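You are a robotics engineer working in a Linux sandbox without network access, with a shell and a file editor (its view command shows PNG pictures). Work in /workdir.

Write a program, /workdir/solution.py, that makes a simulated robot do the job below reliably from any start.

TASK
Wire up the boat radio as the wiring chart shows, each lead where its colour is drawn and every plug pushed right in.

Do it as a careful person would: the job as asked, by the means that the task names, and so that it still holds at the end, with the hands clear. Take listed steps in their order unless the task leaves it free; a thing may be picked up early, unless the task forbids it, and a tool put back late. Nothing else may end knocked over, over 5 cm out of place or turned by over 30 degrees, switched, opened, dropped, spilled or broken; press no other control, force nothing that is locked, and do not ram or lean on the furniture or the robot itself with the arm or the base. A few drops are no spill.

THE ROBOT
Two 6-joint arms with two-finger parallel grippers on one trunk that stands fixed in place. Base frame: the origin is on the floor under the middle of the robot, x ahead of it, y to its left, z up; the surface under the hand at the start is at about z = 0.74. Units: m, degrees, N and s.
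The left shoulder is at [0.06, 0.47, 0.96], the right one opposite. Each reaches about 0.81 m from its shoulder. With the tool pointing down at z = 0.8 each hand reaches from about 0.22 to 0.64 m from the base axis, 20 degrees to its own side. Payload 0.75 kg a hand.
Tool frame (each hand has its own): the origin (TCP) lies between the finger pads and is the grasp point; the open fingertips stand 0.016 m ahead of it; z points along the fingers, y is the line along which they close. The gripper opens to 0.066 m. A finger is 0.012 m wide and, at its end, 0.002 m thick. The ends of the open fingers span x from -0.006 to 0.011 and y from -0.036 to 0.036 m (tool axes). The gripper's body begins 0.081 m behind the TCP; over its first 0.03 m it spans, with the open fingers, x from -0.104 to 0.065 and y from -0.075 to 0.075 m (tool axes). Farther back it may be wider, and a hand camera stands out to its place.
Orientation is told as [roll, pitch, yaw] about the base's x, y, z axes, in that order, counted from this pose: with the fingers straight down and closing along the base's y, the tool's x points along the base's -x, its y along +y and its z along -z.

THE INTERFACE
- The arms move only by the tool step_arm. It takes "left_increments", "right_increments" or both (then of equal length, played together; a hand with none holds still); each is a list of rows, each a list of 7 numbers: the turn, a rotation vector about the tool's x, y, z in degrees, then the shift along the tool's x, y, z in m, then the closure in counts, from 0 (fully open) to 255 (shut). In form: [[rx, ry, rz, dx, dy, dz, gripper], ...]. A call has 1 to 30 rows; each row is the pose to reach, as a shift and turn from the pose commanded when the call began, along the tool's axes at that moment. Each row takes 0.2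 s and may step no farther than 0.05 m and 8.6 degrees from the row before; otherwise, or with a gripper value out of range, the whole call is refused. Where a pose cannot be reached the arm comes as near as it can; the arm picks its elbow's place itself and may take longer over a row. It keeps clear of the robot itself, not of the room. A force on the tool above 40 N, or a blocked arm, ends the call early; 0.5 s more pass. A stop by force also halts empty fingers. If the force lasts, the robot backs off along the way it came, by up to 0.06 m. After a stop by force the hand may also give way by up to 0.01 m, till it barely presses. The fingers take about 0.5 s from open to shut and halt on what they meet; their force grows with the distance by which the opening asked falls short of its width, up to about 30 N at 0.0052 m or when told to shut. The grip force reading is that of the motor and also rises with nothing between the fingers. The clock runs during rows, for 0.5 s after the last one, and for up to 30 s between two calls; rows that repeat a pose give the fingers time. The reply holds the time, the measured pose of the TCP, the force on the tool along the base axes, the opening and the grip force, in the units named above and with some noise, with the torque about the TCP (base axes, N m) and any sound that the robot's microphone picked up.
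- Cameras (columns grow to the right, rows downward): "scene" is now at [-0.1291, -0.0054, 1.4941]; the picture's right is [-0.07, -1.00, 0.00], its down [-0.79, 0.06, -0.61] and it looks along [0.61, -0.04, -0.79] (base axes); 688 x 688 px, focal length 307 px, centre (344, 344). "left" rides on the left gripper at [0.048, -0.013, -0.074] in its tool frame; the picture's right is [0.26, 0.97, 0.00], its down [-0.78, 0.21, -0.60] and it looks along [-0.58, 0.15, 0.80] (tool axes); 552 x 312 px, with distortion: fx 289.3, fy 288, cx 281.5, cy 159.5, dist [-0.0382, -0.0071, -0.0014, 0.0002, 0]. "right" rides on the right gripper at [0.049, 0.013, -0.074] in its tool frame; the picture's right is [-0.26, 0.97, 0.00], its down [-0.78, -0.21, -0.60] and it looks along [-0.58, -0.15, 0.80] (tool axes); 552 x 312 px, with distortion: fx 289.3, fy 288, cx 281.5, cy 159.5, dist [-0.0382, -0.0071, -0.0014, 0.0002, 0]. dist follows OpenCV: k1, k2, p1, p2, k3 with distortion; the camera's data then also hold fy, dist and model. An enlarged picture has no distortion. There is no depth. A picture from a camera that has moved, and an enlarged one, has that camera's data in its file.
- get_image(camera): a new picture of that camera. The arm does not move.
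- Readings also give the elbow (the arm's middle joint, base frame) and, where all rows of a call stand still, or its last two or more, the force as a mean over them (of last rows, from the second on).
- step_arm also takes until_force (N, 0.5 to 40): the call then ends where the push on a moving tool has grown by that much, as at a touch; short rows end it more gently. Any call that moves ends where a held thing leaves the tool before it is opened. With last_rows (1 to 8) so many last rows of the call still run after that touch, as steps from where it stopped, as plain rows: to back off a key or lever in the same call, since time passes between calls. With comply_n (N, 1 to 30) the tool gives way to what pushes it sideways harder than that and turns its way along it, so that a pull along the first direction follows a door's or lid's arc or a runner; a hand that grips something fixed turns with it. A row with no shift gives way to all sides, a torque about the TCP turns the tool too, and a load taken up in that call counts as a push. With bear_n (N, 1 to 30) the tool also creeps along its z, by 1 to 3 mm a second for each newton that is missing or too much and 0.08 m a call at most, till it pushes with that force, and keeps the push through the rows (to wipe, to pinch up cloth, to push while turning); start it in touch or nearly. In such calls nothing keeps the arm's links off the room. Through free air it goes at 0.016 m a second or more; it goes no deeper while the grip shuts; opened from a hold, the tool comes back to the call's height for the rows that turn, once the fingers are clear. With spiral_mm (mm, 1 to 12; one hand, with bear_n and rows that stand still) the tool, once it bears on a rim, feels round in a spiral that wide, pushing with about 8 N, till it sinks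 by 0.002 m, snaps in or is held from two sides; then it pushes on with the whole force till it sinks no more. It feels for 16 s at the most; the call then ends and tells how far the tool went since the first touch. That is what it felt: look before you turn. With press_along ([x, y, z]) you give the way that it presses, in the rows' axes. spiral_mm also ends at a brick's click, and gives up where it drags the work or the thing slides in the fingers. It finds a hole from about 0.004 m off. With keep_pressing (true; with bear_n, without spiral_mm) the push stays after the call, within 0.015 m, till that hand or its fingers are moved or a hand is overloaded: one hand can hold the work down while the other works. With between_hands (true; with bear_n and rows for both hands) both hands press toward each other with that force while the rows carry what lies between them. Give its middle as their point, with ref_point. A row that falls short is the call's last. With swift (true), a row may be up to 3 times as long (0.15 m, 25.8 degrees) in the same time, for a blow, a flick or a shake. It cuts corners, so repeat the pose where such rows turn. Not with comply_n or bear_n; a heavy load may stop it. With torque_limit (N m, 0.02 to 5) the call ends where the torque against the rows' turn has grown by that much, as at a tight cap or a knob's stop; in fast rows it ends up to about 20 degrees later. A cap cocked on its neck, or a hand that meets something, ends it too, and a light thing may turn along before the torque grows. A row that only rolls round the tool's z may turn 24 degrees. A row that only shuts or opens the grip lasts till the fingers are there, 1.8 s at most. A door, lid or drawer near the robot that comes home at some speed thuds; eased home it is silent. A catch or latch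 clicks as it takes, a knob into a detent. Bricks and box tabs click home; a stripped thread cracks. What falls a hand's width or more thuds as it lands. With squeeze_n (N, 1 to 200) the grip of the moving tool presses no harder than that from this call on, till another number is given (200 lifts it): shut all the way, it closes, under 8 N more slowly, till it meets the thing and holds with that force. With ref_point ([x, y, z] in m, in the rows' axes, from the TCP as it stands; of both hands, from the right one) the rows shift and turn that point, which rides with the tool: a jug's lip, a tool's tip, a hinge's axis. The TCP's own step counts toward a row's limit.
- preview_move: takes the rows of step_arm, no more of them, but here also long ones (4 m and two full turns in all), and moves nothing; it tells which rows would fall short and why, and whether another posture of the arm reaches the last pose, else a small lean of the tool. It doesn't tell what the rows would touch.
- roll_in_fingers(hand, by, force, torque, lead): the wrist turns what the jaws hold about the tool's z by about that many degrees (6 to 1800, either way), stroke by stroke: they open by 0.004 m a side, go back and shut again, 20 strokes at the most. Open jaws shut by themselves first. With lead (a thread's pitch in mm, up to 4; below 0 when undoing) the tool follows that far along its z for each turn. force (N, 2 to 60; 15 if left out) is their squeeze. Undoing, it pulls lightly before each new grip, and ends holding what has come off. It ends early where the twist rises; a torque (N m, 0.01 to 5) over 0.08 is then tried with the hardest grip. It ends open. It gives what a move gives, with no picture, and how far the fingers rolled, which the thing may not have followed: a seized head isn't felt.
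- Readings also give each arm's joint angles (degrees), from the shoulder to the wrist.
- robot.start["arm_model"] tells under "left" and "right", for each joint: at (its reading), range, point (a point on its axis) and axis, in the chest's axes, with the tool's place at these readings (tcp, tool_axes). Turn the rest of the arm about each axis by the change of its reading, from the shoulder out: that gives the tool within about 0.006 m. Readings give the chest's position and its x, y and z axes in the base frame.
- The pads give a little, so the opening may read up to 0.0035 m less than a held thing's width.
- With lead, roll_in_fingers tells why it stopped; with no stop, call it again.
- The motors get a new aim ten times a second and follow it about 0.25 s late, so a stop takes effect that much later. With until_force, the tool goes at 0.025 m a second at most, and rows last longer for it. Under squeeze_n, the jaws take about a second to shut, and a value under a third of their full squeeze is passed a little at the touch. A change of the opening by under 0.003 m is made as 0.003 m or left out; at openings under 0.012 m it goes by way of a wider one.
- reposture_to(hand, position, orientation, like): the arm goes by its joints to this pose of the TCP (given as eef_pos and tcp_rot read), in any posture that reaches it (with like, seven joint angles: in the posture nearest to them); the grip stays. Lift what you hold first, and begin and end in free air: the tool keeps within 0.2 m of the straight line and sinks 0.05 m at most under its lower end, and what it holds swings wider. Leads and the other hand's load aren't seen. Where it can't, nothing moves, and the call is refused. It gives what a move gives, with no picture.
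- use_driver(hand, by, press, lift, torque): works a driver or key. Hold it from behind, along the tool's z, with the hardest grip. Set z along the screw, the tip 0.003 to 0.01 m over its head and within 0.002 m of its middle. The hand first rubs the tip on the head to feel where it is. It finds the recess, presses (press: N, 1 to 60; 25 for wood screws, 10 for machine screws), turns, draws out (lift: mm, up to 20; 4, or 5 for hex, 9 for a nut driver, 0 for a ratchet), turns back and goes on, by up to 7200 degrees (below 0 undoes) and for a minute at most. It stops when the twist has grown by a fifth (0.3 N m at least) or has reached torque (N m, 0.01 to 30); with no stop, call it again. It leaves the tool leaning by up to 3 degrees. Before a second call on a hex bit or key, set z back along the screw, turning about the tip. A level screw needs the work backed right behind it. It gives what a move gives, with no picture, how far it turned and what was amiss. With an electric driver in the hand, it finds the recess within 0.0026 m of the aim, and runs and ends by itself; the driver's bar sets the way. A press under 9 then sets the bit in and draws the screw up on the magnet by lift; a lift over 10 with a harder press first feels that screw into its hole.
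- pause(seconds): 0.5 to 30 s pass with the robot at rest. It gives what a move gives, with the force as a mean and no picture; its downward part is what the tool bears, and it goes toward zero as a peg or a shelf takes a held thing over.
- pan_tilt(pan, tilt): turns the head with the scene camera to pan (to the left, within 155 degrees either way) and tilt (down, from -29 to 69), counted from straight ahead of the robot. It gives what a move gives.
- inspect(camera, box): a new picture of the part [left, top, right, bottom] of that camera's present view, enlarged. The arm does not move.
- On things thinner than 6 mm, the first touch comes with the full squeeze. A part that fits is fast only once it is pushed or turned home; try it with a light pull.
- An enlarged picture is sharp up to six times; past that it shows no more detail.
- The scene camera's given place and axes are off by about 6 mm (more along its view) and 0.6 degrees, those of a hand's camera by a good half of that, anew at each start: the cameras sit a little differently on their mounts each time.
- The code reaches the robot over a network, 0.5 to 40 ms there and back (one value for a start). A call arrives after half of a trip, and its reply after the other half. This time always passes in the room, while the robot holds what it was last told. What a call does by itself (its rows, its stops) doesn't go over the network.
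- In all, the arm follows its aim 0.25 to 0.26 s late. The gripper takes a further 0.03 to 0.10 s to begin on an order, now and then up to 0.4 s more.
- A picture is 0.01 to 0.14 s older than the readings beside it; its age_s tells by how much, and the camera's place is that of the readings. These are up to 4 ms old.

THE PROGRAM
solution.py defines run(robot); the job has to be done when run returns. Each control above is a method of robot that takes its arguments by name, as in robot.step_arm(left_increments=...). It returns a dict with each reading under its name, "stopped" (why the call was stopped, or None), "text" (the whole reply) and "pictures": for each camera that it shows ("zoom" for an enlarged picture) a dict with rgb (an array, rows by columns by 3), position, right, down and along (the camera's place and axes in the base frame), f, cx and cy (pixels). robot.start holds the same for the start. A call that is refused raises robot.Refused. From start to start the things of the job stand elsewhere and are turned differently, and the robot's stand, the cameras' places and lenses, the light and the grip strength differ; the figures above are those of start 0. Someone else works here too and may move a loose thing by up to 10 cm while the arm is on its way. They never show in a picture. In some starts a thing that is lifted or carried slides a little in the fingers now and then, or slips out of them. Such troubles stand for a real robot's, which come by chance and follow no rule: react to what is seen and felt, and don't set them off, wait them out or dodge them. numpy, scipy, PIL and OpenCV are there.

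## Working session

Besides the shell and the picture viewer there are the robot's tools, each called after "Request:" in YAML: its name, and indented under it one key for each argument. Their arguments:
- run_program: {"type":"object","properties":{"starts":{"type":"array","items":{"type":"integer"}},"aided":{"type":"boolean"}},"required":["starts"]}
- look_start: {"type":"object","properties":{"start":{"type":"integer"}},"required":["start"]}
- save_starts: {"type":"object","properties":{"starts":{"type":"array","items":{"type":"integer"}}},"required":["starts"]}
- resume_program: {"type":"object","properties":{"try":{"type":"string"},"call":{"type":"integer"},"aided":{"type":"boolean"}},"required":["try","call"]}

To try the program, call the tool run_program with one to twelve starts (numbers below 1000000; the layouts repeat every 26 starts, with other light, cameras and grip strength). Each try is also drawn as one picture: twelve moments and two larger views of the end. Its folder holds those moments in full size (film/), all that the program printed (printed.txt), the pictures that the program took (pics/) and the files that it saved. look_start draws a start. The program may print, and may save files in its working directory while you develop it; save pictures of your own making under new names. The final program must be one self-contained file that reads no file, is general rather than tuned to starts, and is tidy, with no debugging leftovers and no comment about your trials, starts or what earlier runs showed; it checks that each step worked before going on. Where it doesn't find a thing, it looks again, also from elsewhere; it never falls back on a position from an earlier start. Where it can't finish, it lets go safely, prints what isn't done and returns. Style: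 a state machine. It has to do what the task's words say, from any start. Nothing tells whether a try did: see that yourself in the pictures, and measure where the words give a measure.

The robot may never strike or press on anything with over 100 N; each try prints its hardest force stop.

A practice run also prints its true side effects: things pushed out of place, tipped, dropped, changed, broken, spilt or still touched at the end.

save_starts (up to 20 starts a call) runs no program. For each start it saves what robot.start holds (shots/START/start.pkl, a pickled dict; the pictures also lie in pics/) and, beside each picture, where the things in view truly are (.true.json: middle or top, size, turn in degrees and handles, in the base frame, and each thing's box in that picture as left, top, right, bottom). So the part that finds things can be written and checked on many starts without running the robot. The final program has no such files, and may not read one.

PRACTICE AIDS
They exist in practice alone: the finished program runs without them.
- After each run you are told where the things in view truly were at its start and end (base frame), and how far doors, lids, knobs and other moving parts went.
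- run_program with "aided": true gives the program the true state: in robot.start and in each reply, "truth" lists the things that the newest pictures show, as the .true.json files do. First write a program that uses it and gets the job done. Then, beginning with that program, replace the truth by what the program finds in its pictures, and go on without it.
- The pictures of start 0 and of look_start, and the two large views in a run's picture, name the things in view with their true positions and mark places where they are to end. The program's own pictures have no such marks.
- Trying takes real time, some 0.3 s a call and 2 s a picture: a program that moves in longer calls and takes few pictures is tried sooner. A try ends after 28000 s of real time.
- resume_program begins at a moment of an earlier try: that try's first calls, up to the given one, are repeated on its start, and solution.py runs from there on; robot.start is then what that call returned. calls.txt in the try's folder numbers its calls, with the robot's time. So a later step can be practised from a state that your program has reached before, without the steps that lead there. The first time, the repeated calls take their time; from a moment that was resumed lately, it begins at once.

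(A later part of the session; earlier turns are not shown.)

```bash
mkdir -p /workdir/src; cd /workdir/src; cat > a_base.py <<'E'
"""Wires the boat radio: reads the chart, then plugs in the five leads one plug at a time.

Lengths are in metres and angles in degrees unless a name says otherwise. A plug's frame has its
origin in the middle of the plug's body and its x along the pin.
"""
import itertools

import cv2
import numpy as np
from scipy.optimize import least_squares
from scipy.spatial.transform import Rotation

TABLE_Z = 0.74
SOCKET_Z = TABLE_Z + 0.036
SOCKETS = 10
SIDES = {"left": 1.0, "right": -1.0}
DOWN = np.diag([-1.0, 1.0, -1.0])
UP = np.array([0.0, 0.0, 1.0])


# ---------------------------------------------------------------- geometry

def turn(vector):
    """Rotation matrix of a rotation vector in degrees."""
    return cv2.Rodrigues(np.radians(np.asarray(vector, float)))[0]


def turn_of(matrix):
    """Rotation vector, in degrees, of a rotation matrix."""
    return Rotation.from_matrix(matrix).as_rotvec(degrees=True)


def heading(yaw):
    return turn([0, 0, yaw])


def yaw_of(axes):
    return float(np.degrees(np.arctan2(axes[1, 0], axes[0, 0])))


def wrap(angle):
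    return (angle + 180.0) % 360.0 - 180.0


def hand_axes(yaw, pitch, roll=0.0):
    """Tool axes for fingers that lean forward by pitch, rolled about the level direction yaw."""
    return heading(yaw) @ turn([roll, 0, 0]) @ turn([0, -pitch, 0]) @ DOWN


class Pose:
    """A place p and axes R (as columns)."""

    def __init__(self, p, R):
        self.p, self.R = np.asarray(p, float), np.asarray(R, float)

    def __matmul__(self, other):
        return Pose(self.p + self.R @ other.p, self.R @ other.R)

    def inverse(self):
        return Pose(-self.R.T @ self.p, self.R.T)

    def apply(self, points):
        return np.asarray(points, float) @ self.R.T + self.p

    def local(self, points):
        return (np.asarray(points, float) - self.p) @ self.R

    def shifted(self, shift):
        return Pose(self.p + shift, self.R)

    def nudged(self, change):
        """Moved by change[:3] and turned by change[3:], both along its own axes."""
        return self @ Pose(change[:3], turn(change[3:]))


class View:
    """A picture with its camera; `given` is the camera's pose as read, `pose` as corrected."""

    def __init__(self, picture):
        self.rgb = np.ascontiguousarray(picture["rgb"], dtype=np.uint8)
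        axes = np.array([picture["right"], picture["down"], picture["along"]], float).T
        self.given = self.pose = Pose(picture["position"], Rotation.from_matrix(axes).as_matrix())
        self.focal = np.array([picture["f"], picture.get("fy", picture["f"])], float)
        self.centre = np.array([picture["cx"], picture["cy"]], float) - 0.5
        self.dist = np.array(picture.get("dist", np.zeros(5)), float)

    def project(self, points, pose=None):
        local = (pose or self.pose).local(points)
        flat = local[..., :2] / np.maximum(local[..., 2:], 1e-3)
        if self.dist.any():
            k1, k2, p1, p2 = self.dist[:4]
            x, y = flat[..., 0], flat[..., 1]
            r2 = np.minimum(x * x + y * y, 2.0)
            gain = 1 + k1 * r2 + k2 * r2 * r2
            flat = np.stack([x * gain + 2 * p1 * x * y + p2 * (r2 + 2 * x * x),
                             y * gain + p1 * (r2 + 2 * y * y) + 2 * p2 * x * y], -1)
        return self.centre + self.focal * flat

    def holds(self, pixels, margin=1):
        height, width = self.rgb.shape[:2]
        return ((pixels >= margin) & (pixels <= np.array([width, height]) - 1 - margin)).all(-1)

    def sample(self, grid):
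        """The colours at a 2-D grid of points, and which of the points are in the picture."""
        pixels = self.project(grid).astype(np.float32)
        return cv2.remap(self.rgb, pixels, None, cv2.INTER_LINEAR), self.holds(pixels)


def mosaic(views, grid):
    """Several pictures laid on one grid of points, each point from the picture it is deepest in."""
    image = np.zeros(grid.shape, np.uint8)
    best = np.zeros(grid.shape[:2], np.float32)
    for view in views:
        colours, seen = view.sample(grid)
        pixels = view.project(grid)
        inside = np.minimum(pixels, np.array(view.rgb.shape[1::-1]) - pixels).min(-1) * seen
        image[inside > best] = colours[inside > best]
        best = np.maximum(best, inside)
    return image, best > 0


def meet_plane(origin, directions, point, normal):
    reach = ((point - origin) @ normal) / (directions @ normal)
    return origin + directions * reach[..., None]


class Trouble(Exception):
    """A step did not work; the message says which."""


E
cat > b_arm.py <<'E'
# ---------------------------------------------------------------- arms

class Arm:
    """One arm, steered in joint space so that friction and the joints' zero errors are made up for.

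    `q` holds the true joint angles: the readings plus `offset`, which the calibration finds.
    """

    JOINTS = [0, 1, 3, 4, 5, 6]
    STIFFNESS = np.array([75.0, 265.0, 250.0, 70.0, 150.0, 20.0])   # N m per radian
    FRICTION = np.array([0.18, 0.85, 0.55, 0.32, 0.32, 0.35])       # lag of a moving joint

    def __init__(self, robot, side):
        self.robot, self.side, self.sign = robot, side, SIDES[side]
        model = robot.start["arm_model"][side]
        chest = np.array(robot.start["chest position"])
        self.zero = np.array(model["at"])[self.JOINTS]
        self.limits = np.array(model["range"])[self.JOINTS]
        self.points = np.array(model["point"])[self.JOINTS] + chest
        axes = np.array(model["axis"])[self.JOINTS]
        self.axes = axes / np.linalg.norm(axes, axis=1, keepdims=True)
        self.rest = Pose(np.array(model["tcp"]) + chest,
                         Rotation.from_matrix(np.array(model["tool_axes"]).T).as_matrix())
        self.offset = np.zeros(6)
        self.mount_error = np.zeros(6)
        self.closure = 0
        self.lag = np.stack([np.zeros(6), self.FRICTION], 1)        # per joint: sag, friction
        self.lag_cov = np.tile(np.diag([0.3, 0.12]) ** 2, (6, 1, 1))
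        self.read(robot.start)
        self.aim = self.reading.copy()
        self.mount = self.forward(self.reading).inverse() @ View(robot.start["pictures"][side]).given

    # ------------------------------------------------ kinematics

    def forward(self, q, jacobian=False):
        R, shift, axes, points = np.eye(3), np.zeros(3), [], []
        for axis, point, angle in zip(self.axes, self.points, np.radians(q - self.zero)):
            axes.append(R @ axis)
            points.append(R @ point + shift)
            R = R @ cv2.Rodrigues(axis * angle)[0]
            shift = points[-1] - R @ point
        tool = Pose(shift, R) @ self.rest
        if not jacobian:
            return tool
        axes = np.array(axes)
        return tool, np.vstack([np.cross(axes, tool.p - np.array(points)).T, axes.T])

    def inverse(self, pose, seed):
        """Joint angles near seed for a tool pose, or None."""
        q = np.array(seed, float)
        for _ in range(50):
            tool, J = self.forward(q, True)
            miss = np.r_[pose.p - tool.p, cv2.Rodrigues(pose.R @ tool.R.T)[0].ravel()]
            if np.abs(miss).max() < 2e-5:
                return q
            step = np.degrees(np.linalg.solve(J.T @ J + 1e-6 * np.eye(6), J.T @ miss))
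            q += step * min(1.0, 25.0 / np.abs(step).max())
        return None

    def posture(self, pose):
        """The elbow-up, wrist-down joint angles for a tool pose, or None if it is out of reach."""
        wrist_back = np.linalg.norm(self.rest.p - self.points[4])
        wrist = pose.p - wrist_back * pose.R[:, 2]
        upper, fore = np.linalg.norm(np.diff(self.points[[1, 2, 4]], axis=0), axis=1)
        out = wrist - self.points[1]
        span = np.linalg.norm(out)
        if not 0.16 < span < upper + fore - 0.012:
            return None

        def slope(v):
            return np.degrees(np.arctan2(v[2], np.hypot(v[0], v[1])))

        def signed(a, b, axis):
            a, b = a - axis * (a @ axis), b - axis * (b @ axis)
            return np.degrees(np.arctan2(np.cross(a, b) @ axis, a @ b))

        rest_upper, rest_fore = self.points[2] - self.points[1], self.points[4] - self.points[2]
        level = np.cross(self.axes[1], UP)
        rest_rise = [np.degrees(np.arctan2(v[2], v @ level)) for v in (rest_upper, rest_fore)]
        rise = slope(out) + np.degrees(np.arccos((upper ** 2 + span ** 2 - fore ** 2) / (2 * upper * span)))
        fall = slope(out) - np.degrees(np.arccos((fore ** 2 + span ** 2 - upper ** 2) / (2 * fore * span)))
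        q = self.zero.copy()
        q[0] += signed(level, out, self.axes[0])
        q[1] += rest_rise[0] - rise
        q[2] += rest_rise[1] - fall - (rest_rise[0] - rise)
        for joint, column in ((3, 2), (4, 2), (5, 0)):
            tool, J = self.forward(q, True)
            q[joint] = wrap(q[joint] + signed(tool.R[:, column], pose.R[:, column], J[3:, joint]))
        q = self.inverse(pose, q)
        if q is None or (q < self.limits[:, 0] + 6).any() or (q > self.limits[:, 1] - 6).any():
            return None
        return q

    # ------------------------------------------------ readings

    def read(self, reply):
        side = self.side
        place = np.array(reply[side + "_eef_pos"])
        axes = Rotation.from_euler("xyz", reply[side + "_tcp_rot"], degrees=True).as_matrix() @ DOWN
        coarse = np.array(reply[side + "_joint angles"])[self.JOINTS]
        self.reading = self.refine(coarse, Pose(place, axes), 0.06)
        self.width = float(reply[side + "_gripper_width"])
        self.force = np.array(reply.get(side + "_mean force", reply[side + "_contact_force"]), float)

    def refine(self, coarse, pose, angle_noise):
        """Joint readings are rounded; the tool's pose tells the rest."""
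        tool, J = self.forward(coarse, True)
        system = np.vstack([np.radians(J[:3]) / 1e-4, J[3:] / angle_noise, np.eye(6) / 0.06])
        miss = np.r_[(pose.p - tool.p) / 1e-4, turn_of(pose.R @ tool.R.T) / angle_noise, np.zeros(6)]
        return coarse + np.linalg.lstsq(system, miss, rcond=None)[0]

    @property
    def q(self):
        return self.reading + self.offset

    @property
    def tool(self):
        return self.forward(self.q)

    def camera_at(self, reading, offset=None, mount_error=None):
        offset = self.offset if offset is None else offset
        mount_error = self.mount_error if mount_error is None else mount_error
        return (self.forward(reading + offset) @ self.mount).nudged(mount_error)

    def look(self, box=None):
        """A picture from the hand's camera, with the camera's and the tool's true poses."""
        if box is None:
            view = View(self.robot.get_image(camera=self.side)["pictures"][self.side])
        else:
            view = View(self.robot.inspect(camera=self.side, box=box)["pictures"]["zoom"])
        view.reading = self.reading = self.refine(self.reading, view.given @ self.mount.inverse(), 0.03)
        view.pose, view.tool = self.camera_at(view.reading), self.tool
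        return view

    # ------------------------------------------------ motion

    def send(self, aims, **options):
        """Plays motor aims (joint angles as read), one a row; returns the last reply."""
        for first in range(0, len(aims), 30):
            origin = self.forward(self.aim).inverse()
            steps = [origin @ self.forward(aim) for aim in aims[first:first + 30]]
            rows = [[*map(float, turn_of(s.R)), *map(float, s.p), int(self.closure)] for s in steps]
            reply = self.robot.step_arm(**{self.side + "_increments": rows}, **options)
            self.read(reply)
            if reply["stopped"]:
                self.aim = self.reading.copy()
                self.lag[:, 0] = 0.0
                self.lag_cov[:, 0, 0] += 1.0
                break
            self.aim = np.array(aims[first:first + 30][-1])
        return reply

    def spaced(self, aims):
        """The same way with rows put in wherever a step would be too long."""
        result, before = [], self.aim
        for aim in aims:
            step = self.forward(before).inverse() @ self.forward(aim)
            count = int(max(np.linalg.norm(step.p) / 0.04, np.linalg.norm(turn_of(step.R)) / 7.0)) + 1
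            result += [before + (aim - before) * (i + 1) / count for i in range(count)]
            before = aim
        return result

    def line(self, goal, speed):
        """Joint angles along a straight way of the tool point to goal, easing off at both ends."""
        start = self.q
        a, b = self.forward(start), self.forward(goal)
        work = max(np.linalg.norm(b.p - a.p) / speed, np.linalg.norm(turn_of(a.R.T @ b.R)) / 6.0,
                   np.abs(goal - start).max() / 9.0)
        pace = np.r_[0.5, np.ones(max(0, int(np.ceil(work - 1.4)))), 0.6, 0.25, 0.06]
        way = []
        for part in np.cumsum(pace) / pace.sum():
            q = start + (goal - start) * part
            for _ in range(3):
                tool, J = self.forward(q, True)
                A = J[:3, :3]
                q[:3] += np.degrees(np.linalg.solve(A.T @ A + 1e-4 * np.eye(3),
                                                    A.T @ (a.p + (b.p - a.p) * part - tool.p)))
            way.append(q)
        return way

    def follow(self, way, push=None, **options):
        """Goes along true joint angles; each joint's aim leads by its lag, and by what push needs."""
        sag, friction = self.lag.T
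        lead = np.clip(self.aim - self.reading - sag, -friction, friction) * 0.6
        anchor, sense, aims = self.q, np.zeros(6), []
        for i, q in enumerate(way):
            ahead = way[min(i + 1, len(way) - 1)] if i else way[min(2, len(way) - 1)]
            moving = np.abs(ahead - anchor) > 0.05
            sense = np.where(moving, np.sign(ahead - anchor), sense)
            anchor = np.where(np.abs(q - anchor) > 0.05, q, anchor)
            aim = q - self.offset + sag + np.where(sense != 0, sense * friction, lead)
            if push is not None:
                aim = aim + np.degrees(self.forward(q, True)[1][:3].T @ push[i] / self.STIFFNESS)
            aims.append(aim)
        before = self.reading
        reply = self.send(self.spaced(aims), **options)
        if not reply["stopped"] and push is None:
            self.learn(np.where((self.reading - before) * sense > 0.1, sense, 0.0), sense)
        return reply

    def learn(self, moved, asked):
        """Kalman update of each joint's sag and friction from how far it rests behind its aim."""
        self.lag_cov += np.diag([0.06, 0.015]) ** 2
        for j, behind in enumerate(self.aim - self.reading):
            H = np.array([1.0, asked[j]])
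            surprise = behind - H @ self.lag[j]
            if (moved[j] or surprise * asked[j] > 0) and abs(surprise) < 2.0:
                gain = self.lag_cov[j] @ H / (H @ self.lag_cov[j] @ H + 0.1 ** 2)
                self.lag[j] += gain * surprise
                self.lag_cov[j] -= np.outer(gain, H @ self.lag_cov[j])
        self.lag[:, 1] = np.clip(self.lag[:, 1], 0.4 * self.FRICTION, 2.0 * self.FRICTION)

    def goal_for(self, pose):
        goal = self.posture(pose)
        if goal is None and np.linalg.norm(pose.p - self.tool.p) < 0.08:
            goal = self.inverse(pose, self.q)
        if goal is None:
            raise Trouble(f"the {self.side} arm cannot reach {pose.p.round(3)}")
        return goal

    def move(self, pose, speed=0.035, within=None, **options):
        """Takes the tool straight to a pose; with `within`, it goes on until it is that near."""
        goal = self.goal_for(pose)
        for _ in range(4):
            reply = self.follow(self.line(goal, speed), **options)
            if reply["stopped"]:
                raise Trouble(f"the {self.side} arm was stopped: {reply['stopped']}")
            if within is None or np.linalg.norm(self.tool.p - pose.p) < within:
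                break

    def set_jaws(self, opening):
        """Opens the jaws to a width, or shuts them for a width of 0, with the arm at rest."""
        self.closure = int(round(255 * np.clip(1 - opening / 0.0665, 0, 1)))
        rest = self.reading + self.lag[:, 0]
        return self.send(self.spaced([rest]) + [rest] * 2)


E
cat > c_panel.py <<'E'
# ---------------------------------------------------------------- the devices' fronts

def plane_grid(frame, along, up, step):
    """Points of a vertical plane, laid out as the robot sees them: columns run toward its right."""
    ys, zs = np.meshgrid(np.arange(along[1], along[0], -step), np.arange(up[1], up[0], -step))
    return frame.apply(np.stack([np.zeros_like(ys), ys, zs], -1))


def disc(outer, inner=0.0):
    size = int(np.ceil(outer))
    radius = np.hypot(*np.mgrid[-size:size + 1, -size:size + 1])
    kernel = ((radius <= outer) & (radius >= inner)).astype(np.float32)
    return kernel / kernel.sum()


def peak_offset(scores, x, y):
    """Where a peak lies between the samples."""
    def vertex(a, b, c):
        return 0.5 * (a - c) / min(a - 2 * b + c, -1e-9)
    return np.array([x + vertex(*scores[y, x - 1:x + 2]), y + vertex(*scores[y - 1:y + 2, x])])


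def detail(image):
    """Print and rings with shading and colour cast taken out."""
    grey = np.sqrt(cv2.cvtColor(image, cv2.COLOR_RGB2GRAY).astype(np.float32) + 5)
    return cv2.GaussianBlur(grey, (0, 0), 1.5) - cv2.GaussianBlur(grey, (0, 0), 6)


def find_rings(views, frame, depth):
    """Rays of the scene camera to dark holes in even, grey rings, best first."""
    step = 0.00075
    grid = plane_grid(frame, (-0.62, 0.55), (-depth, depth), step)
    image, seen = mosaic(views, grid)
    grey = cv2.cvtColor(image, cv2.COLOR_RGB2GRAY).astype(np.float32)
    band = disc(0.0078 / step, 0.0048 / step)
    ring = cv2.filter2D(grey, -1, band)
    spread = np.sqrt(np.maximum(cv2.filter2D(grey * grey, -1, band) - ring * ring, 0))
    hole = cv2.filter2D(grey, -1, disc(0.0024 / step))
    score = (ring - hole - 1.5 * spread) / (ring + 20) * cv2.erode(seen.astype(np.uint8), np.ones((25, 25)))
    peaks = np.argwhere((score == cv2.dilate(score, np.ones((21, 21)))) & (score > 0.15))
    peaks = sorted(peaks, key=lambda yx: -score[tuple(yx)])[:30]
    contrast = cv2.filter2D(grey, -1, disc(0.0065 / step, 0.0035 / step)) - cv2.filter2D(grey, -1, disc(0.0032 / step))
    points = []
    for y, x in peaks:
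        dy, dx = np.unravel_index(contrast[y - 2:y + 3, x - 2:x + 3].argmax(), (5, 5))
        u, v = peak_offset(contrast, x + dx - 2, y + dy - 2)
        points.append(grid[0, 0] - step * (u * frame.R[:, 1] + v * UP))
    return np.array(points).reshape(-1, 3) - views[0].pose.p


def find_socket_row(views, frame, depth):
    """The row's frame (x into the sockets, y to the left) and the sockets' places, left to right."""
    origin = views[0].pose.p
    spots = meet_plane(origin, find_rings(views, frame, depth), SOCKET_Z * UP, UP)
    row = []
    for a, b in itertools.combinations(spots, 2):
        along = (b - a) / np.linalg.norm(b - a)
        if abs(along[1]) > 0.85 and np.linalg.norm(b - a) > 0.2:
            near = spots[np.abs((spots - a) @ np.cross(UP, along)) < 0.004]
            row = near if len(near) > len(row) else row
    if len(row) < SOCKETS:
        raise Trouble(f"only {len(row)} sockets are in sight")
    row = row[:SOCKETS]
    slope, x = np.polyfit(row[:, 1], row[:, 0], 1)
    return Pose([x, 0, SOCKET_Z], heading(-np.degrees(np.arctan(slope)))), row[np.argsort(-row[:, 1])]


class Panel:
    """The fronts of the devices as the scene camera saw them, used as a calibration target.

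    The print on the fronts is found again in the hands' pictures. One fit to all those sightings
    gives the joints' zero errors, the errors of the three cameras and the true place of the row.
    """

    STEP = 0.0005
    PRIOR = np.r_[0.005, 0.005, 0.008, 0.5, 0.5, 0.5, 0.05, 5.0,
                  np.tile([0.7, 0.7, 0.9, 2.5, 2.5, 2.5, 0.003, 0.003, 0.003, 0.35, 0.35, 0.35], 2)]

    def __init__(self, views, frame, sockets, arms):
        self.arms, self.eye, self.seen_frame = arms, views[0].given, frame
        along = frame.local(sockets)[:, 1]
        grid = plane_grid(frame, (along.min() - 0.07, along.max() + 0.07), (-0.04, 0.09), self.STEP)
        self.detail = detail(mosaic(views, grid)[0])
        self.rays, self.socket_rays = self.eye.local(grid), self.eye.local(sockets)
        self.marks = self.choose_marks(frame.local(grid), along)
        self.sightings = []
        self.adopt(np.zeros(len(self.PRIOR)))

    def choose_marks(self, local, along):
        """Pixels of the rings and of well-defined bits of print above them."""
        beside = np.abs(local[0, :, 1][:, None] - along)
        level = int(np.abs(local[:, 0, 2]).argmin())
        marks = [(int(u), level, 24, 24) for u in beside.argmin(0)]
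        height = local[:, 0, 2][:, None]
        allowed = (beside.min(1) < 0.022) & (height > 0.017) & (height < 0.072)
        corners = cv2.goodFeaturesToTrack(self.detail, 70, 0.06, 26, mask=allowed.astype(np.uint8), blockSize=21)
        return marks + [(int(u), int(v), 20, 14) for u, v in corners[:, 0]]

    def geometry(self, errors):
        frame = Pose(self.seen_frame.p + [errors[6], 0, 0], heading(errors[7]) @ self.seen_frame.R)
        return self.eye.nudged(errors[:6]), frame

    def place(self, rays, errors):
        eye, frame = self.geometry(errors)
        return meet_plane(eye.p, rays @ eye.R.T, frame.p, frame.R[:, 0])

    def arm_errors(self, errors, side):
        first = 8 if side == "left" else 20
        return errors[first:first + 6], errors[first + 6:first + 12]

    def adopt(self, errors):
        self.errors = errors
        self.frame = self.geometry(errors)[1]
        self.sockets = self.place(self.socket_rays, errors)
        self.grid = self.place(self.rays, errors)
        for side, arm in self.arms.items():
            arm.offset, arm.mount_error = self.arm_errors(errors, side)

    def match(self, view, reach, quality, together=False):
        """Marks found within `reach` of where they should be: their indices and their pixels."""
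        reach = int(reach / self.STEP)
        image, seen = view.sample(self.grid)
        seen &= np.linalg.norm(self.grid - view.pose.p, axis=-1) < 0.36
        flat = np.pad(detail(image) * cv2.erode(seen.astype(np.uint8), np.ones((9, 9))), reach + 30)
        scores = {}
        for i, (u, v, w, h) in enumerate(self.marks):
            if seen[v, u]:
                window = flat[v + 30 - h:v + 31 + h + 2 * reach, u + 30 - w:u + 31 + w + 2 * reach]
                scores[i] = cv2.matchTemplate(window, self.detail[v - h:v + h + 1, u - w:u + w + 1],
                                              cv2.TM_CCOEFF_NORMED)
        if together and scores:
            votes = sum(np.clip(cv2.dilate(s, np.ones((21, 21))) - 0.55, 0, None) ** 2 for s in scores.values())
            y, x = np.unravel_index(cv2.GaussianBlur(votes, (0, 0), 4).argmax(), votes.shape)
            rows, columns = np.indices(votes.shape)
            scores = {i: s * (np.hypot(rows - y, columns - x) < 20) for i, s in scores.items()}
        found, points = [], []
        for i, score in scores.items():
            _, best, _, (x, y) = cv2.minMaxLoc(score)
            if best > quality and 0 < x < 2 * reach and 0 < y < 2 * reach:
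                u, v = (self.marks[i][:2] + peak_offset(score, x, y) - reach).astype(np.float32)
                found.append(i)
                points.append([cv2.getRectSubPix(self.grid[..., k].astype(np.float32), (1, 1), (u, v))[0, 0]
                               for k in range(3)])
        return found, view.project(np.array(points).reshape(-1, 3))

    def mark_rays(self, indices):
        return np.array([self.rays[self.marks[i][1], self.marks[i][0]] for i in indices])

    def locate(self, view, reach):
        """Corrects a hand's view by the print that it shows; returns the marks found and their pixels."""
        start = view.pose
        for step, (search, quality) in enumerate(((reach, 0.68), (0.005, 0.8), (0.003, 0.84))):
            found, pixels = self.match(view, search, quality, together=step == 0 and reach > 0.008)
            if not found:
                view.pose = start
                break
            points = self.place(self.mark_rays(found), self.errors)
            trust = np.repeat([reach / 2, reach * 80], 3)
            fit = least_squares(lambda x: np.r_[(view.project(points, start.nudged(x * trust)) - pixels).ravel(), 0.5 * x],
                                np.zeros(6), loss="soft_l1", f_scale=1.0 if step == 0 else 0.5, max_nfev=25)
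            view.pose = start.nudged(fit.x * trust)
            good = np.linalg.norm(view.project(points) - pixels, axis=1) < 1.2
            found, pixels = [i for i, ok in zip(found, good) if ok], pixels[good]
        return found, pixels

    def add(self, arm, view, reach):
        """Takes a hand's picture into the calibration; tells whether it showed enough."""
        found, pixels = self.locate(view, reach)
        if len(found) < 4:
            return False
        self.sightings.append((arm, view, self.mark_rays(found), pixels))
        fit = least_squares(self.misfit, self.errors / self.PRIOR, loss="soft_l1", f_scale=2.0, max_nfev=12)
        self.adopt(fit.x * self.PRIOR)
        return True

    def misses(self, errors):
        return [view.project(self.place(rays, errors), arm.camera_at(view.reading, *self.arm_errors(errors, arm.side)))
                - pixels for arm, view, rays, pixels in self.sightings]

    def misfit(self, scaled):
        errors = scaled * self.PRIOR
        heights = (self.place(self.socket_rays, errors)[:, 2] - SOCKET_Z) / 0.0005
        return np.concatenate([miss.ravel() / 1.2 for miss in self.misses(errors)] + [heights, scaled])


E
cat > dev.py <<'E'
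# ---------------------------------------------------------------- dev harness
import pickle, time, traceback
np.set_printoptions(precision=4, suppress=True, linewidth=200)


class Spy:
    def __init__(s, robot):
        s.robot, s.start, s.Refused = robot, robot.start, robot.Refused
        s.log = []; s.truth = robot.start.get('truth'); s.t = 0; s.notes = []
    def __getattr__(s, name):
        def call(**k):
            r = getattr(s.robot, name)(**k)
            if r.get('truth'): s.truth = r['truth']
            s.t = r.get('time_s', s.t)
            s.log.append((name, k, dict(r)))
            return r
        return call
    def plugs(s, col): return [t for t in (s.truth or []) if t['name'] == col + ' radio plug']
    def save(s): pickle.dump((dict(s.start), s.log, s.notes), open('log.pkl', 'wb'))
E
cat > ../exp.py <<'E'
def zooms(robot, wide, corners, across):
    px = wide.project(corners); lo, hi = px.min(0), px.max(0)
    side = max((hi[0]-lo[0])/across+6, hi[1]-lo[1], 116)
    out=[]
    for u in np.linspace(lo[0], hi[0]-side, across):
        v=(lo[1]+hi[1]-side)/2
        box=[int(u),int(v),int(u)+int(side),int(v)+int(side)]
        out.append(View(robot.inspect(camera='scene',box=box)['pictures']['zoom']))
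    return out
def run(robot):
    robot=Spy(robot)
    try: go(robot)
    finally: robot.save()
def park(a): a.move(Pose([0.33,a.sign*0.42,1.02],hand_axes(0,0)))
def go(robot):
    arms={s:Arm(robot,s) for s in SIDES}
    for a in arms.values(): park(a)
    robot.pan_tilt(pan=0,tilt=45)
    wide=View(robot.get_image(camera='scene')['pictures']['scene'])
    Z=zooms(robot,wide,[[x,y,SOCKET_Z+0.02] for x in(0.44,0.64) for y in(-0.56,0.45)],4)
    frame,_=find_socket_row(Z,Pose([0.53,0,SOCKET_Z],np.eye(3)),0.12)
    frame,sock=find_socket_row(Z,frame,0.025)
    print(frame.p,yaw_of(frame.R),frame.local(sock)[:,1],frame.local(sock)[:,0])
    T=zooms(robot,wide,[[x,y,TABLE_Z] for x in(0.22,0.55) for y in(-0.55,0.5)],3)
    u,v=wide.project([0.8,0,0.98]); robot.inspect(camera='scene',box=[int(u-105),int(v-105),int(u+105),int(v+105)])
    P=Panel(Z,frame,sock,arms); print(len(P.marks))
    for s,a in arms.items():
        first=True
        for k,back,up,yaw,pit,roll in {'left':[(1.5,.15,.09,0,18,0),(0.3,.12,.06,0,30,25),(1.5,.10,.05,-15,22,0),(2.3,.09,.04,22,30,0),(3.3,.10,.04,0,30,-20),(4,.17,.05,0,30,0)],
                                       'right':[(7.3,.15,.09,0,18,0),(8.6,.12,.06,0,25,25),(7.6,.10,.05,0,30,-25),(6.3,.09,.04,-22,30,0),(4.5,.10,.04,0,30,20),(3.5,.17,.05,0,30,0)]}[s]:
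            y=np.interp(k,range(10),P.frame.local(P.sockets)[:,1])
            pose=P.frame@Pose([-back,y,up],hand_axes(yaw,pit,roll))
            a.move(pose); e=a.tool.p-pose.p
            t=time.process_time()
            ok=P.add(a,a.look(),0.035 if first else 0.015); first=first and not ok
            print(len(robot.log),s,ok,len(P.sightings[-1][3]),'err',(e*1000).round(1),'q',a.q.round(0),'rms',np.sqrt(np.mean(np.concatenate(P.misses(P.errors))**2)).round(2),'cpu %.1f'%(time.process_time()-t))
        a.move(Pose([0.38,a.sign*0.25,0.9],hand_axes(0,15))); park(a)
        print(a.offset.round(2),(a.mount_error*[1e3,1e3,1e3,1,1,1]).round(2),a.lag.T.round(2))
    print(P.errors[:8],P.frame.p,yaw_of(P.frame.R),P.frame.local(P.sockets)[:,1],P.sockets[:,2])
    print([m.mean(0).round(1).tolist() for m in P.misses(P.errors)])
    robot.notes.append(P.errors)
E
cd ..; cat src/a_base.py src/b_arm.py src/c_panel.py src/dev.py exp.py > solution.py; python3 - <<'E'
import solution as S,pickle,numpy as np,time
class R: pass
r=R(); r.start=pickle.load(open('shots/0/start.pkl','rb'))
for s in S.SIDES:
    a=S.Arm(r,s); print(a.reading,a.mount.p)
    t=time.time()
    for P,ang in(([0.33,0.42,1.02],(0,0,0)),([0.45,0.18,0.8],(0,30,0)),([0.42,0.3,0.83],(0,30,25)),([0.35,0.35,0.76],(0,30,0)),([0.35,0.35,0.76],(80,20,0)),([0.4,0.0,0.76],(-100,30,0))):
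        print(a.posture(S.Pose(np.array(P)*[1,a.sign,1],S.hand_axes(ang[0]*a.sign,ang[1],ang[2]*a.sign))))
    print(time.time()-t)
E
```

```text
[53.8535 25.316  65.3613  0.0047 90.3542 53.5548] [ 0.0486 -0.0141 -0.0738]
[ 10.5013 -15.2948 114.004    0.0114  81.334   10.4607]
[ 44.9767  30.2345 105.8824 -45.5677  29.6229  82.4119]
[ 43.0535  21.3747 118.9485 -55.834   47.3377  78.3599]
[  32.2598   18.9591  147.2851 -127.4412   19.62    157.7449]
[ 33.9419  25.354  123.9405 -27.5     42.4853 136.2513]
[ 46.1303  50.6019  74.2546  36.622   42.5395 -78.6263]
0.005602359771728516
[50.3924  8.2506 74.4158  0.0924 98.0529 50.0772] [ 0.0478  0.0127 -0.0739]
[ 10.4668 -15.3104 114.0181   0.0059  81.337   10.4176]
[ 44.9697  30.2053 105.9364 -45.59    29.5963  82.4221]
[ 43.0468  21.3501 118.9983 -55.8572  47.3131  78.3731]
[  32.2402   18.9406  147.3391 -127.5481   19.6243  157.8272]
[ 33.9202  25.3364 123.9718 -27.5168  42.4635 136.2355]
[ 46.1133  50.5605  74.3385  36.6417  42.5162 -78.68  ]
0.0048618316650390625
```

Request:
run_program:
  starts: [0,1,3,7]
  aided: true

```text
start 0: the program crashed; ended at 7 s after 8 calls; force stops 0; side effects: none; picture: runs/010_start0/film.png
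truly, at the start (base frame, m): yellow radio lead middle [0.356, -0.187, 0.751]; yellow radio plug middle [0.45, -0.119, 0.748], turned -76.0 degrees; yellow radio plug middle [0.473, -0.212, 0.748], turned -76.0 degrees; red radio lead middle [0.321, 0.059, 0.743]; red radio plug middle [0.44, 0.043, 0.748], turned -122.0 degrees; red radio plug middle [0.39, -0.039, 0.748], turned -122.0 degrees; green radio lead middle [0.363, 0.349, 0.743]; green radio plug middle [0.481, 0.373, 0.748], turned -102.0 degrees; green radio plug middle [0.461, 0.279, 0.748], turned -102.0 degrees; white radio lead middle [0.365, -0.393, 0.743]; white radio plug middle [0.485, -0.392, 0.748], turned -113.0 degrees; white radio plug middle [0.448, -0.48, 0.748], turned -113.0 degrees; blue radio lead middle [0.261, -0.165, 0.743]; blue radio plug middle [0.375, -0.128, 0.748], turned -96.0 degrees; blue radio plug middle [0.365, -0.224, 0.748], turned -96.0 degrees
truly, at the end (base frame, m): yellow radio lead middle [0.356, -0.187, 0.751]; yellow radio plug middle [0.45, -0.119, 0.748], turned -76.0 degrees; yellow radio plug middle [0.473, -0.212, 0.748], turned -76.0 degrees; red radio lead middle [0.321, 0.059, 0.743]; red radio plug middle [0.44, 0.043, 0.748], turned -122.0 degrees; red radio plug middle [0.39, -0.039, 0.748], turned -122.0 degrees; green radio lead middle [0.363, 0.349, 0.743]; green radio plug middle [0.481, 0.373, 0.748], turned -102.0 degrees; green radio plug middle [0.461, 0.279, 0.748], turned -102.0 degrees; white radio lead middle [0.365, -0.393, 0.743]; white radio plug middle [0.485, -0.392, 0.748], turned -113.0 degrees; white radio plug middle [0.448, -0.48, 0.748], turned -113.0 degrees; blue radio lead middle [0.261, -0.165, 0.743]; blue radio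 plug middle [0.375, -0.128, 0.748], turned -96.0 degrees; blue radio plug middle [0.365, -0.224, 0.748], turned -96.0 degrees
Traceback (most recent call last):
  File "solution.py", line 583, in run
    try: go(robot)
         ~~^^^^^^^
  File "solution.py", line 592, in go
    frame,_=find_socket_row(Z,Pose([0.53,0,SOCKET_Z],np.eye(3)),0.12)
            ~~~~~~~~~~~~~~~^^^^^^^^^^^^^^^^^^^^^^^^^^^^^^^^^^^^^^^^^^
  File "solution.py", line 421, in find_socket_row
    spots = meet_plane(origin, find_rings(views, frame, depth), SOCKET_Z * UP, UP)
                               ~~~~~~~~~~^^^^^^^^^^^^^^^^^^^^^
  File "solution.py", line 412, in find_rings
    dy, dx = np.unravel_index(contrast[y - 2:y + 3, x - 2:x + 3].argmax(), (5, 5))
                              ~~~~~~~~~~~~~~~~~~~~~~~~~~~~~~~~~~~~~~~~~^^
ValueError: attempt to get argmax of an empty sequence

start 1: the program ran to its end; ended at 53 s after 40 calls; force stops 0; side effects: none; picture: runs/010_start1/film.png
truly, at the start (base frame, m): yellow radio lead middle [0.3, -0.035, 0.744]; yellow radio plug middle [0.418, -0.021, 0.748], turned -107.0 degrees; yellow radio plug middle [0.391, -0.113, 0.748], turned -106.0 degrees; red radio lead middle [0.284, 0.052, 0.743]; red radio plug middle [0.402, 0.032, 0.748], turned -123.0 degrees; red radio plug middle [0.35, -0.048, 0.748], turned -123.0 degrees; green radio lead middle [0.352, 0.154, 0.743]; green radio plug middle [0.435, 0.241, 0.748], turned -67.0 degrees; green radio plug middle [0.472, 0.152, 0.748], turned -67.0 degrees; white radio lead middle [0.247, -0.364, 0.743]; white radio plug middle [0.356, -0.314, 0.748], turned -89.0 degrees; white radio plug middle [0.358, -0.41, 0.748], turned -89.0 degrees; blue radio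 lead middle [0.331, -0.152, 0.743]; blue radio plug middle [0.453, -0.164, 0.748], turned -121.0 degrees; blue radio plug middle [0.403, -0.246, 0.748], turned -121.0 degrees
truly, at the end (base frame, m): yellow radio lead middle [0.3, -0.035, 0.744]; yellow radio plug middle [0.418, -0.021, 0.748], turned -107.0 degrees; yellow radio plug middle [0.391, -0.113, 0.748], turned -106.0 degrees; red radio lead middle [0.284, 0.052, 0.743]; red radio plug middle [0.402, 0.032, 0.748], turned -123.0 degrees; red radio plug middle [0.35, -0.048, 0.748], turned -123.0 degrees; green radio lead middle [0.352, 0.154, 0.743]; green radio plug middle [0.435, 0.241, 0.748], turned -67.0 degrees; green radio plug middle [0.472, 0.152, 0.748], turned -67.0 degrees; white radio lead middle [0.247, -0.364, 0.743]; white radio plug middle [0.356, -0.314, 0.748], turned -89.0 degrees; white radio plug middle [0.358, -0.41, 0.748], turned -89.0 degrees; blue radio lead middle [0.331, -0.152, 0.743]; blue radio plug middle [0.453, -0.164, 0.748], turned -121.0 degrees; blue radio plug middle [0.403, -0.246, 0.748], turned -121.0 degrees
[0.5127 0.     0.776 ] 0.19171586182279968 [ 0.306   0.2015  0.132   0.0406 -0.011  -0.0627 -0.1142 -0.2103 -0.309  -0.4029] [-0.  0.  0.  0. -0. -0. -0. -0.  0.  0.]
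59
14 left True 14 err [-0.5 -4.1 -0.7] q [ 52.  17. 108. -17.  46.  68.] rms 0.13 cpu 0.3
16 left True 4 err [ 1.3 -4.7  1.6] q [ 51.  21. 118. -52.  52.  81.] rms 0.14 cpu 0.2
18 left True 10 err [-1.7 -1.  -0.4] q [ 46.  24. 107. -22.  32.  49.] rms 0.17 cpu 0.3
20 left True 10 err [ 0.6 -0.5 -0.3] q [ 56.  40.  82. -36.  57.  98.] rms 0.14 cpu 0.3
22 left True 16 err [-0.2  0.9 -5. ] q [ 57.  39.  89. -37.  25.  92.] rms 0.15 cpu 0.3
24 left True 22 err [-0.7 -0.1 -0.8] q [ 69.  46.  69. -33.  58.  86.] rms 0.18 cpu 0.3
[-0.69  0.07  0.17  1.51  0.42  2.57] [-3.02 -0.39  2.46  0.03 -0.22 -0.18] [[ 0.21 -0.01 -0.1  -0.83  0.07  0.47]
 [ 0.09  0.49  0.42  0.29  0.21  0.2 ]]
28 right True 9 err [-0.9  0.5 -2.5] q [ 42.   8. 122. -18.  38.  55.] rms 0.17 cpu 0.4
30 right True 13 err [ 1.5  3.6 -0.5] q [  3.   7. 140.  78.  21. -63.] rms 0.17 cpu 0.5
32 right True 7 err [ 0.5 -0.3 -1.3] q [ 45.  24. 116. -55.  49.  78.] rms 0.17 cpu 0.3
34 right True 7 err [ 0.6 -0.1  0.7] q [ 52.  34.  95. -39.  49.  99.] rms 0.18 cpu 0.4
36 right True 19 err [1.5 1.1 0.9] q [ 54.  35.  95. -40.  21.  93.] rms 0.18 cpu 0.4
38 right True 21 err [ 1.5 -1.  -1.2] q [ 68.  43.  75. -35.  55.  86.] rms 0.2 cpu 0.4
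[ 0.03  0.02  0.41  1.23 -2.04 -0.98] [-0.42 -2.76 -1.15 -0.42 -0.17 -0.14] [[ 0.1   0.01 -0.29 -0.22  0.13  0.15]
 [ 0.1   0.46  0.43  0.13  0.17  0.14]]
[ 0.0052 -0.0001 -0.0046  0.4087  0.1765 -0.1439  0.0089  0.1846] [0.5215 0.     0.776 ] 0.3763546386889719 [ 0.3004  0.1951  0.125   0.0327 -0.0195 -0.0717 -0.1238 -0.2211 -0.3213 -0.4165] [0.7761 0.7761 0.7761 0.7761 0.776  0.776  0.776  0.776  0.776  0.776 ]
[[0.0, -0.1], [-0.2, 0.1], [-0.0, -0.1], [-0.0, -0.2], [0.0, 0.1], [0.0, 0.1], [-0.2, -0.2], [0.0, 0.1], [-0.0, -0.2], [0.0, -0.2], [-0.1, -0.1], [0.1, 0.2]]

start 3: the program ran to its end; ended at 53 s after 40 calls; force stops 0; side effects: none; picture: runs/010_start3/film.png
truly, at the start (base frame, m): yellow radio lead middle [0.353, -0.145, 0.743]; yellow radio plug middle [0.47, -0.118, 0.748], turned -100.0 degrees; yellow radio plug middle [0.452, -0.213, 0.748], turned -101.0 degrees; red radio lead middle [0.285, 0.147, 0.743]; red radio plug middle [0.397, 0.189, 0.748], turned -92.0 degrees; red radio plug middle [0.392, 0.093, 0.748], turned -93.0 degrees; green radio lead middle [0.273, 0.188, 0.744]; green radio plug middle [0.382, 0.236, 0.748], turned -89.0 degrees; green radio plug middle [0.384, 0.14, 0.748], turned -91.0 degrees; white radio lead middle [0.346, -0.371, 0.743]; white radio plug middle [0.465, -0.385, 0.748], turned -120.0 degrees; white radio plug middle [0.417, -0.468, 0.748], turned -120.0 degrees; blue radio lead middle [0.286, -0.209, 0.744]; blue radio plug middle [0.394, -0.157, 0.748], turned -87.0 degrees; blue radio plug middle [0.396, -0.254, 0.748], turned -87.0 degrees
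truly, at the end (base frame, m): yellow radio lead middle [0.353, -0.145, 0.743]; yellow radio plug middle [0.47, -0.118, 0.748], turned -100.0 degrees; yellow radio plug middle [0.452, -0.213, 0.748], turned -101.0 degrees; red radio lead middle [0.285, 0.147, 0.743]; red radio plug middle [0.397, 0.189, 0.748], turned -92.0 degrees; red radio plug middle [0.392, 0.093, 0.748], turned -93.0 degrees; green radio lead middle [0.273, 0.188, 0.744]; green radio plug middle [0.382, 0.236, 0.748], turned -89.0 degrees; green radio plug middle [0.384, 0.14, 0.748], turned -91.0 degrees; white radio lead middle [0.346, -0.371, 0.743]; white radio plug middle [0.465, -0.385, 0.748], turned -120.0 degrees; white radio plug middle [0.417, -0.468, 0.748], turned -120.0 degrees; blue radio lead middle [0.286, -0.209, 0.744]; blue radio plug middle [0.394, -0.157, 0.748], turned -87.0 degrees; blue radio plug middle [0.396, -0.254, 0.748], turned -87.0 degrees
[0.5325 0.     0.776 ] -0.39655753007136935 [ 0.3034  0.1954  0.1235  0.0289 -0.0244 -0.0777 -0.1311 -0.2305 -0.3329 -0.4302] [-0.      0.      0.0001 -0.     -0.     -0.0001 -0.      0.      0.      0.    ]
50
14 left True 10 err [-0.7 -4.3 -2.4] q [ 50.  20. 104. -21.  47.  63.] rms 0.17 cpu 0.2
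16 left True 5 err [-0.9 -2.9  0.6] q [ 49.  22. 116. -52.  53.  80.] rms 0.17 cpu 0.2
18 left True 9 err [-1.2 -1.6 -0.4] q [ 45.  26. 105. -20.  32.  45.] rms 0.21 cpu 0.3
20 left True 10 err [-0.5  1.1 -0.8] q [ 56.  40.  82. -36.  56.  98.] rms 0.18 cpu 0.3
22 left True 13 err [-1.3  0.8 -5.3] q [ 57.  38.  90. -39.  25.  94.] rms 0.21 cpu 0.3
24 left True 18 err [ 1.3  0.3 -1.2] q [ 69.  45.  71. -34.  58.  86.] rms 0.22 cpu 0.3
[ 0.74  0.25  0.14 -3.01  2.56  3.81] [ 1.8  -1.69 -1.59  0.31 -0.17 -0.24] [[ 0.15 -0.1  -0.17 -0.35  0.09  0.25]
 [ 0.17  0.47  0.31  0.13  0.23  0.23]]
28 right True 8 err [ 0.1  1.6 -2.5] q [ 43.   8. 122. -19.  37.  53.] rms 0.21 cpu 0.5
30 right True 10 err [-0.5  1.3 -0.7] q [  3.   6. 142.  78.  21. -63.] rms 0.21 cpu 0.5
32 right True 7 err [ 1.9 -0.   1.1] q [ 45.  23. 117. -55.  49.  79.] rms 0.2 cpu 0.4
34 right True 6 err [1.1 1.7 1.9] q [ 52.  33.  96. -40.  49. 100.] rms 0.2 cpu 0.3
36 right True 17 err [ 0.6 -0.8 -1.2] q [ 55.  35.  96. -42.  21.  95.] rms 0.24 cpu 0.5
38 right True 20 err [ 1.6 -1.2 -1.1] q [ 68.  42.  76. -35.  55.  86.] rms 0.34 cpu 0.5
[ 1.22  0.21  0.02 -0.88 -1.4  -1.57] [ 0.61 -1.83  2.84 -0.23  0.12  0.04] [[ 0.05 -0.02 -0.08 -0.36 -0.16  0.32]
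 [ 0.14  0.46  0.47  0.14  0.23  0.22]]
[ 0.002   0.0047  0.0129 -0.4607 -0.4949 -0.94   -0.0157  1.2872] [0.5168 0.     0.776 ] 0.8906538369098208 [ 0.3006  0.1957  0.1257  0.0335 -0.0185 -0.0706 -0.1228 -0.22   -0.3204 -0.4158] [0.776  0.776  0.7761 0.776  0.776  0.776  0.776  0.7761 0.7761 0.7761]
[[-0.2, -0.5], [0.0, 0.1], [0.2, 0.1], [-0.1, 0.0], [0.1, -0.1], [-0.0, 0.2], [-0.4, -0.4], [0.1, 0.1], [0.0, 0.1], [-0.2, -0.6], [-0.2, 0.0], [0.4, 0.2]]

start 7: the program ran to its end; ended at 53 s after 40 calls; force stops 0; side effects: none; picture: runs/010_start7/film.png
truly, at the start (base frame, m): yellow radio lead middle [0.356, -0.044, 0.743]; yellow radio plug middle [0.463, 0.012, 0.748], turned -87.0 degrees; yellow radio plug middle [0.468, -0.083, 0.748], turned -87.0 degrees; red radio lead middle [0.302, 0.049, 0.744]; red radio plug middle [0.423, 0.058, 0.748], turned -109.0 degrees; red radio plug middle [0.388, -0.032, 0.748], turned -109.0 degrees; green radio lead middle [0.36, 0.235, 0.743]; green radio plug middle [0.443, 0.321, 0.748], turned -68.0 degrees; green radio plug middle [0.48, 0.232, 0.748], turned -68.0 degrees; white radio lead middle [0.315, -0.412, 0.743]; white radio plug middle [0.38, -0.311, 0.748], turned -56.0 degrees; white radio plug middle [0.433, -0.391, 0.748], turned -56.0 degrees; blue radio lead middle [0.343, -0.262, 0.743]; blue radio plug middle [0.427, -0.18, 0.748], turned -67.0 degrees; blue radio plug middle [0.464, -0.268, 0.748], turned -67.0 degrees; wiring chart middle [0.774, 0.024, 0.948], turned -93.0 degrees
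truly, at the end (base frame, m): yellow radio lead middle [0.356, -0.044, 0.743]; yellow radio plug middle [0.463, 0.012, 0.748], turned -87.0 degrees; yellow radio plug middle [0.468, -0.083, 0.748], turned -87.0 degrees; red radio lead middle [0.302, 0.049, 0.744]; red radio plug middle [0.423, 0.058, 0.748], turned -109.0 degrees; red radio plug middle [0.388, -0.032, 0.748], turned -109.0 degrees; green radio lead middle [0.36, 0.235, 0.743]; green radio plug middle [0.443, 0.321, 0.748], turned -68.0 degrees; green radio plug middle [0.48, 0.232, 0.748], turned -68.0 degrees; white radio lead middle [0.315, -0.412, 0.743]; white radio plug middle [0.38, -0.311, 0.748], turned -56.0 degrees; white radio plug middle [0.433, -0.391, 0.748], turned -56.0 degrees; blue radio lead middle [0.343, -0.262, 0.743]; blue radio plug middle [0.427, -0.18, 0.748], turned -67.0 degrees; blue radio plug middle [0.464, -0.268, 0.748], turned -67.0 degrees
[0.5148 0.     0.776 ] -0.015273985733331242 [ 0.2905  0.1853  0.1151  0.0229 -0.0291 -0.0813 -0.1333 -0.2304 -0.3306 -0.4257] [ 0.      0.      0.      0.     -0.     -0.     -0.     -0.0001  0.0001  0.    ]
54
14 left True 10 err [ 0.6 -2.9 -1.2] q [ 54.  20. 104. -23.  48.  63.] rms 0.2 cpu 0.3
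16 left True 5 err [ 0.6 -3.   1.7] q [ 49.  22. 116. -53.  51.  80.] rms 0.15 cpu 0.2
18 left True 10 err [-1.7 -1.2 -0.9] q [ 45.  26. 104. -20.  33.  45.] rms 0.2 cpu 0.3
20 left True 10 err [ 0.2  1.  -0.6] q [ 56.  42.  80. -35.  57.  97.] rms 0.15 cpu 0.3
22 left True 15 err [ 0.4  1.2 -6.1] q [ 57.  39.  88. -38.  25.  93.] rms 0.19 cpu 0.3
24 left True 20 err [ 0.8  1.  -0.5] q [ 69.  45.  70. -34.  58.  86.] rms 0.18 cpu 0.3
[ 0.95  0.51 -0.02 -3.86  0.3  -1.74] [ 1.37 -1.34 -5.08  0.22  0.2   0.16] [[ 0.18  0.   -0.   -0.45 -0.12  0.3 ]
 [ 0.14  0.62  0.35  0.15  0.2   0.18]]
28 right True 9 err [-1.2  3.  -2.6] q [ 41.   9. 122. -18.  37.  56.] rms 0.18 cpu 0.5
30 right True 9 err [ 0.5  5.1 -0.2] q [  4.   6. 140.  80.  23. -64.] rms 0.17 cpu 0.5
32 right True 6 err [ 0.7 -0.4 -0. ] q [ 46.  23. 117. -55.  49.  80.] rms 0.17 cpu 0.4
34 right True 6 err [ 1.5 -0.6  0.5] q [ 52.  33.  96. -39.  50.  99.] rms 0.19 cpu 0.5
36 right True 19 err [ 0.   0.1 -0.7] q [ 54.  34.  96. -40.  21.  93.] rms 0.23 cpu 0.5
38 right True 19 err [ 1.3 -1.3 -1.7] q [ 68.  42.  76. -35.  54.  87.] rms 0.28 cpu 0.4
[-0.46  0.1   0.05  2.82 -0.41 -1.13] [ 1.89  2.55  5.21 -0.6   0.15  0.06] [[ 0.1  -0.07 -0.16 -0.33  0.06  0.21]
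 [ 0.18  0.51  0.48  0.16  0.19  0.2 ]]
[-0.0092 -0.0015  0.0031  0.1169  0.055  -0.3145  0.005   0.3749] [0.5198 0.     0.776 ] 0.35962834245342856 [ 0.298   0.1931  0.1229  0.0308 -0.0212 -0.0734 -0.1255 -0.2229 -0.3233 -0.4188] [0.7758 0.7759 0.7759 0.776  0.776  0.776  0.776  0.7761 0.7763 0.7764]
[[-0.0, -0.1], [-0.2, 0.1], [0.2, 0.1], [0.1, 0.1], [-0.0, -0.0], [-0.1, -0.1], [-0.2, -0.2], [0.0, 0.1], [0.2, 0.1], [-0.1, -0.7], [-0.1, 0.1], [0.2, 0.2]]
```

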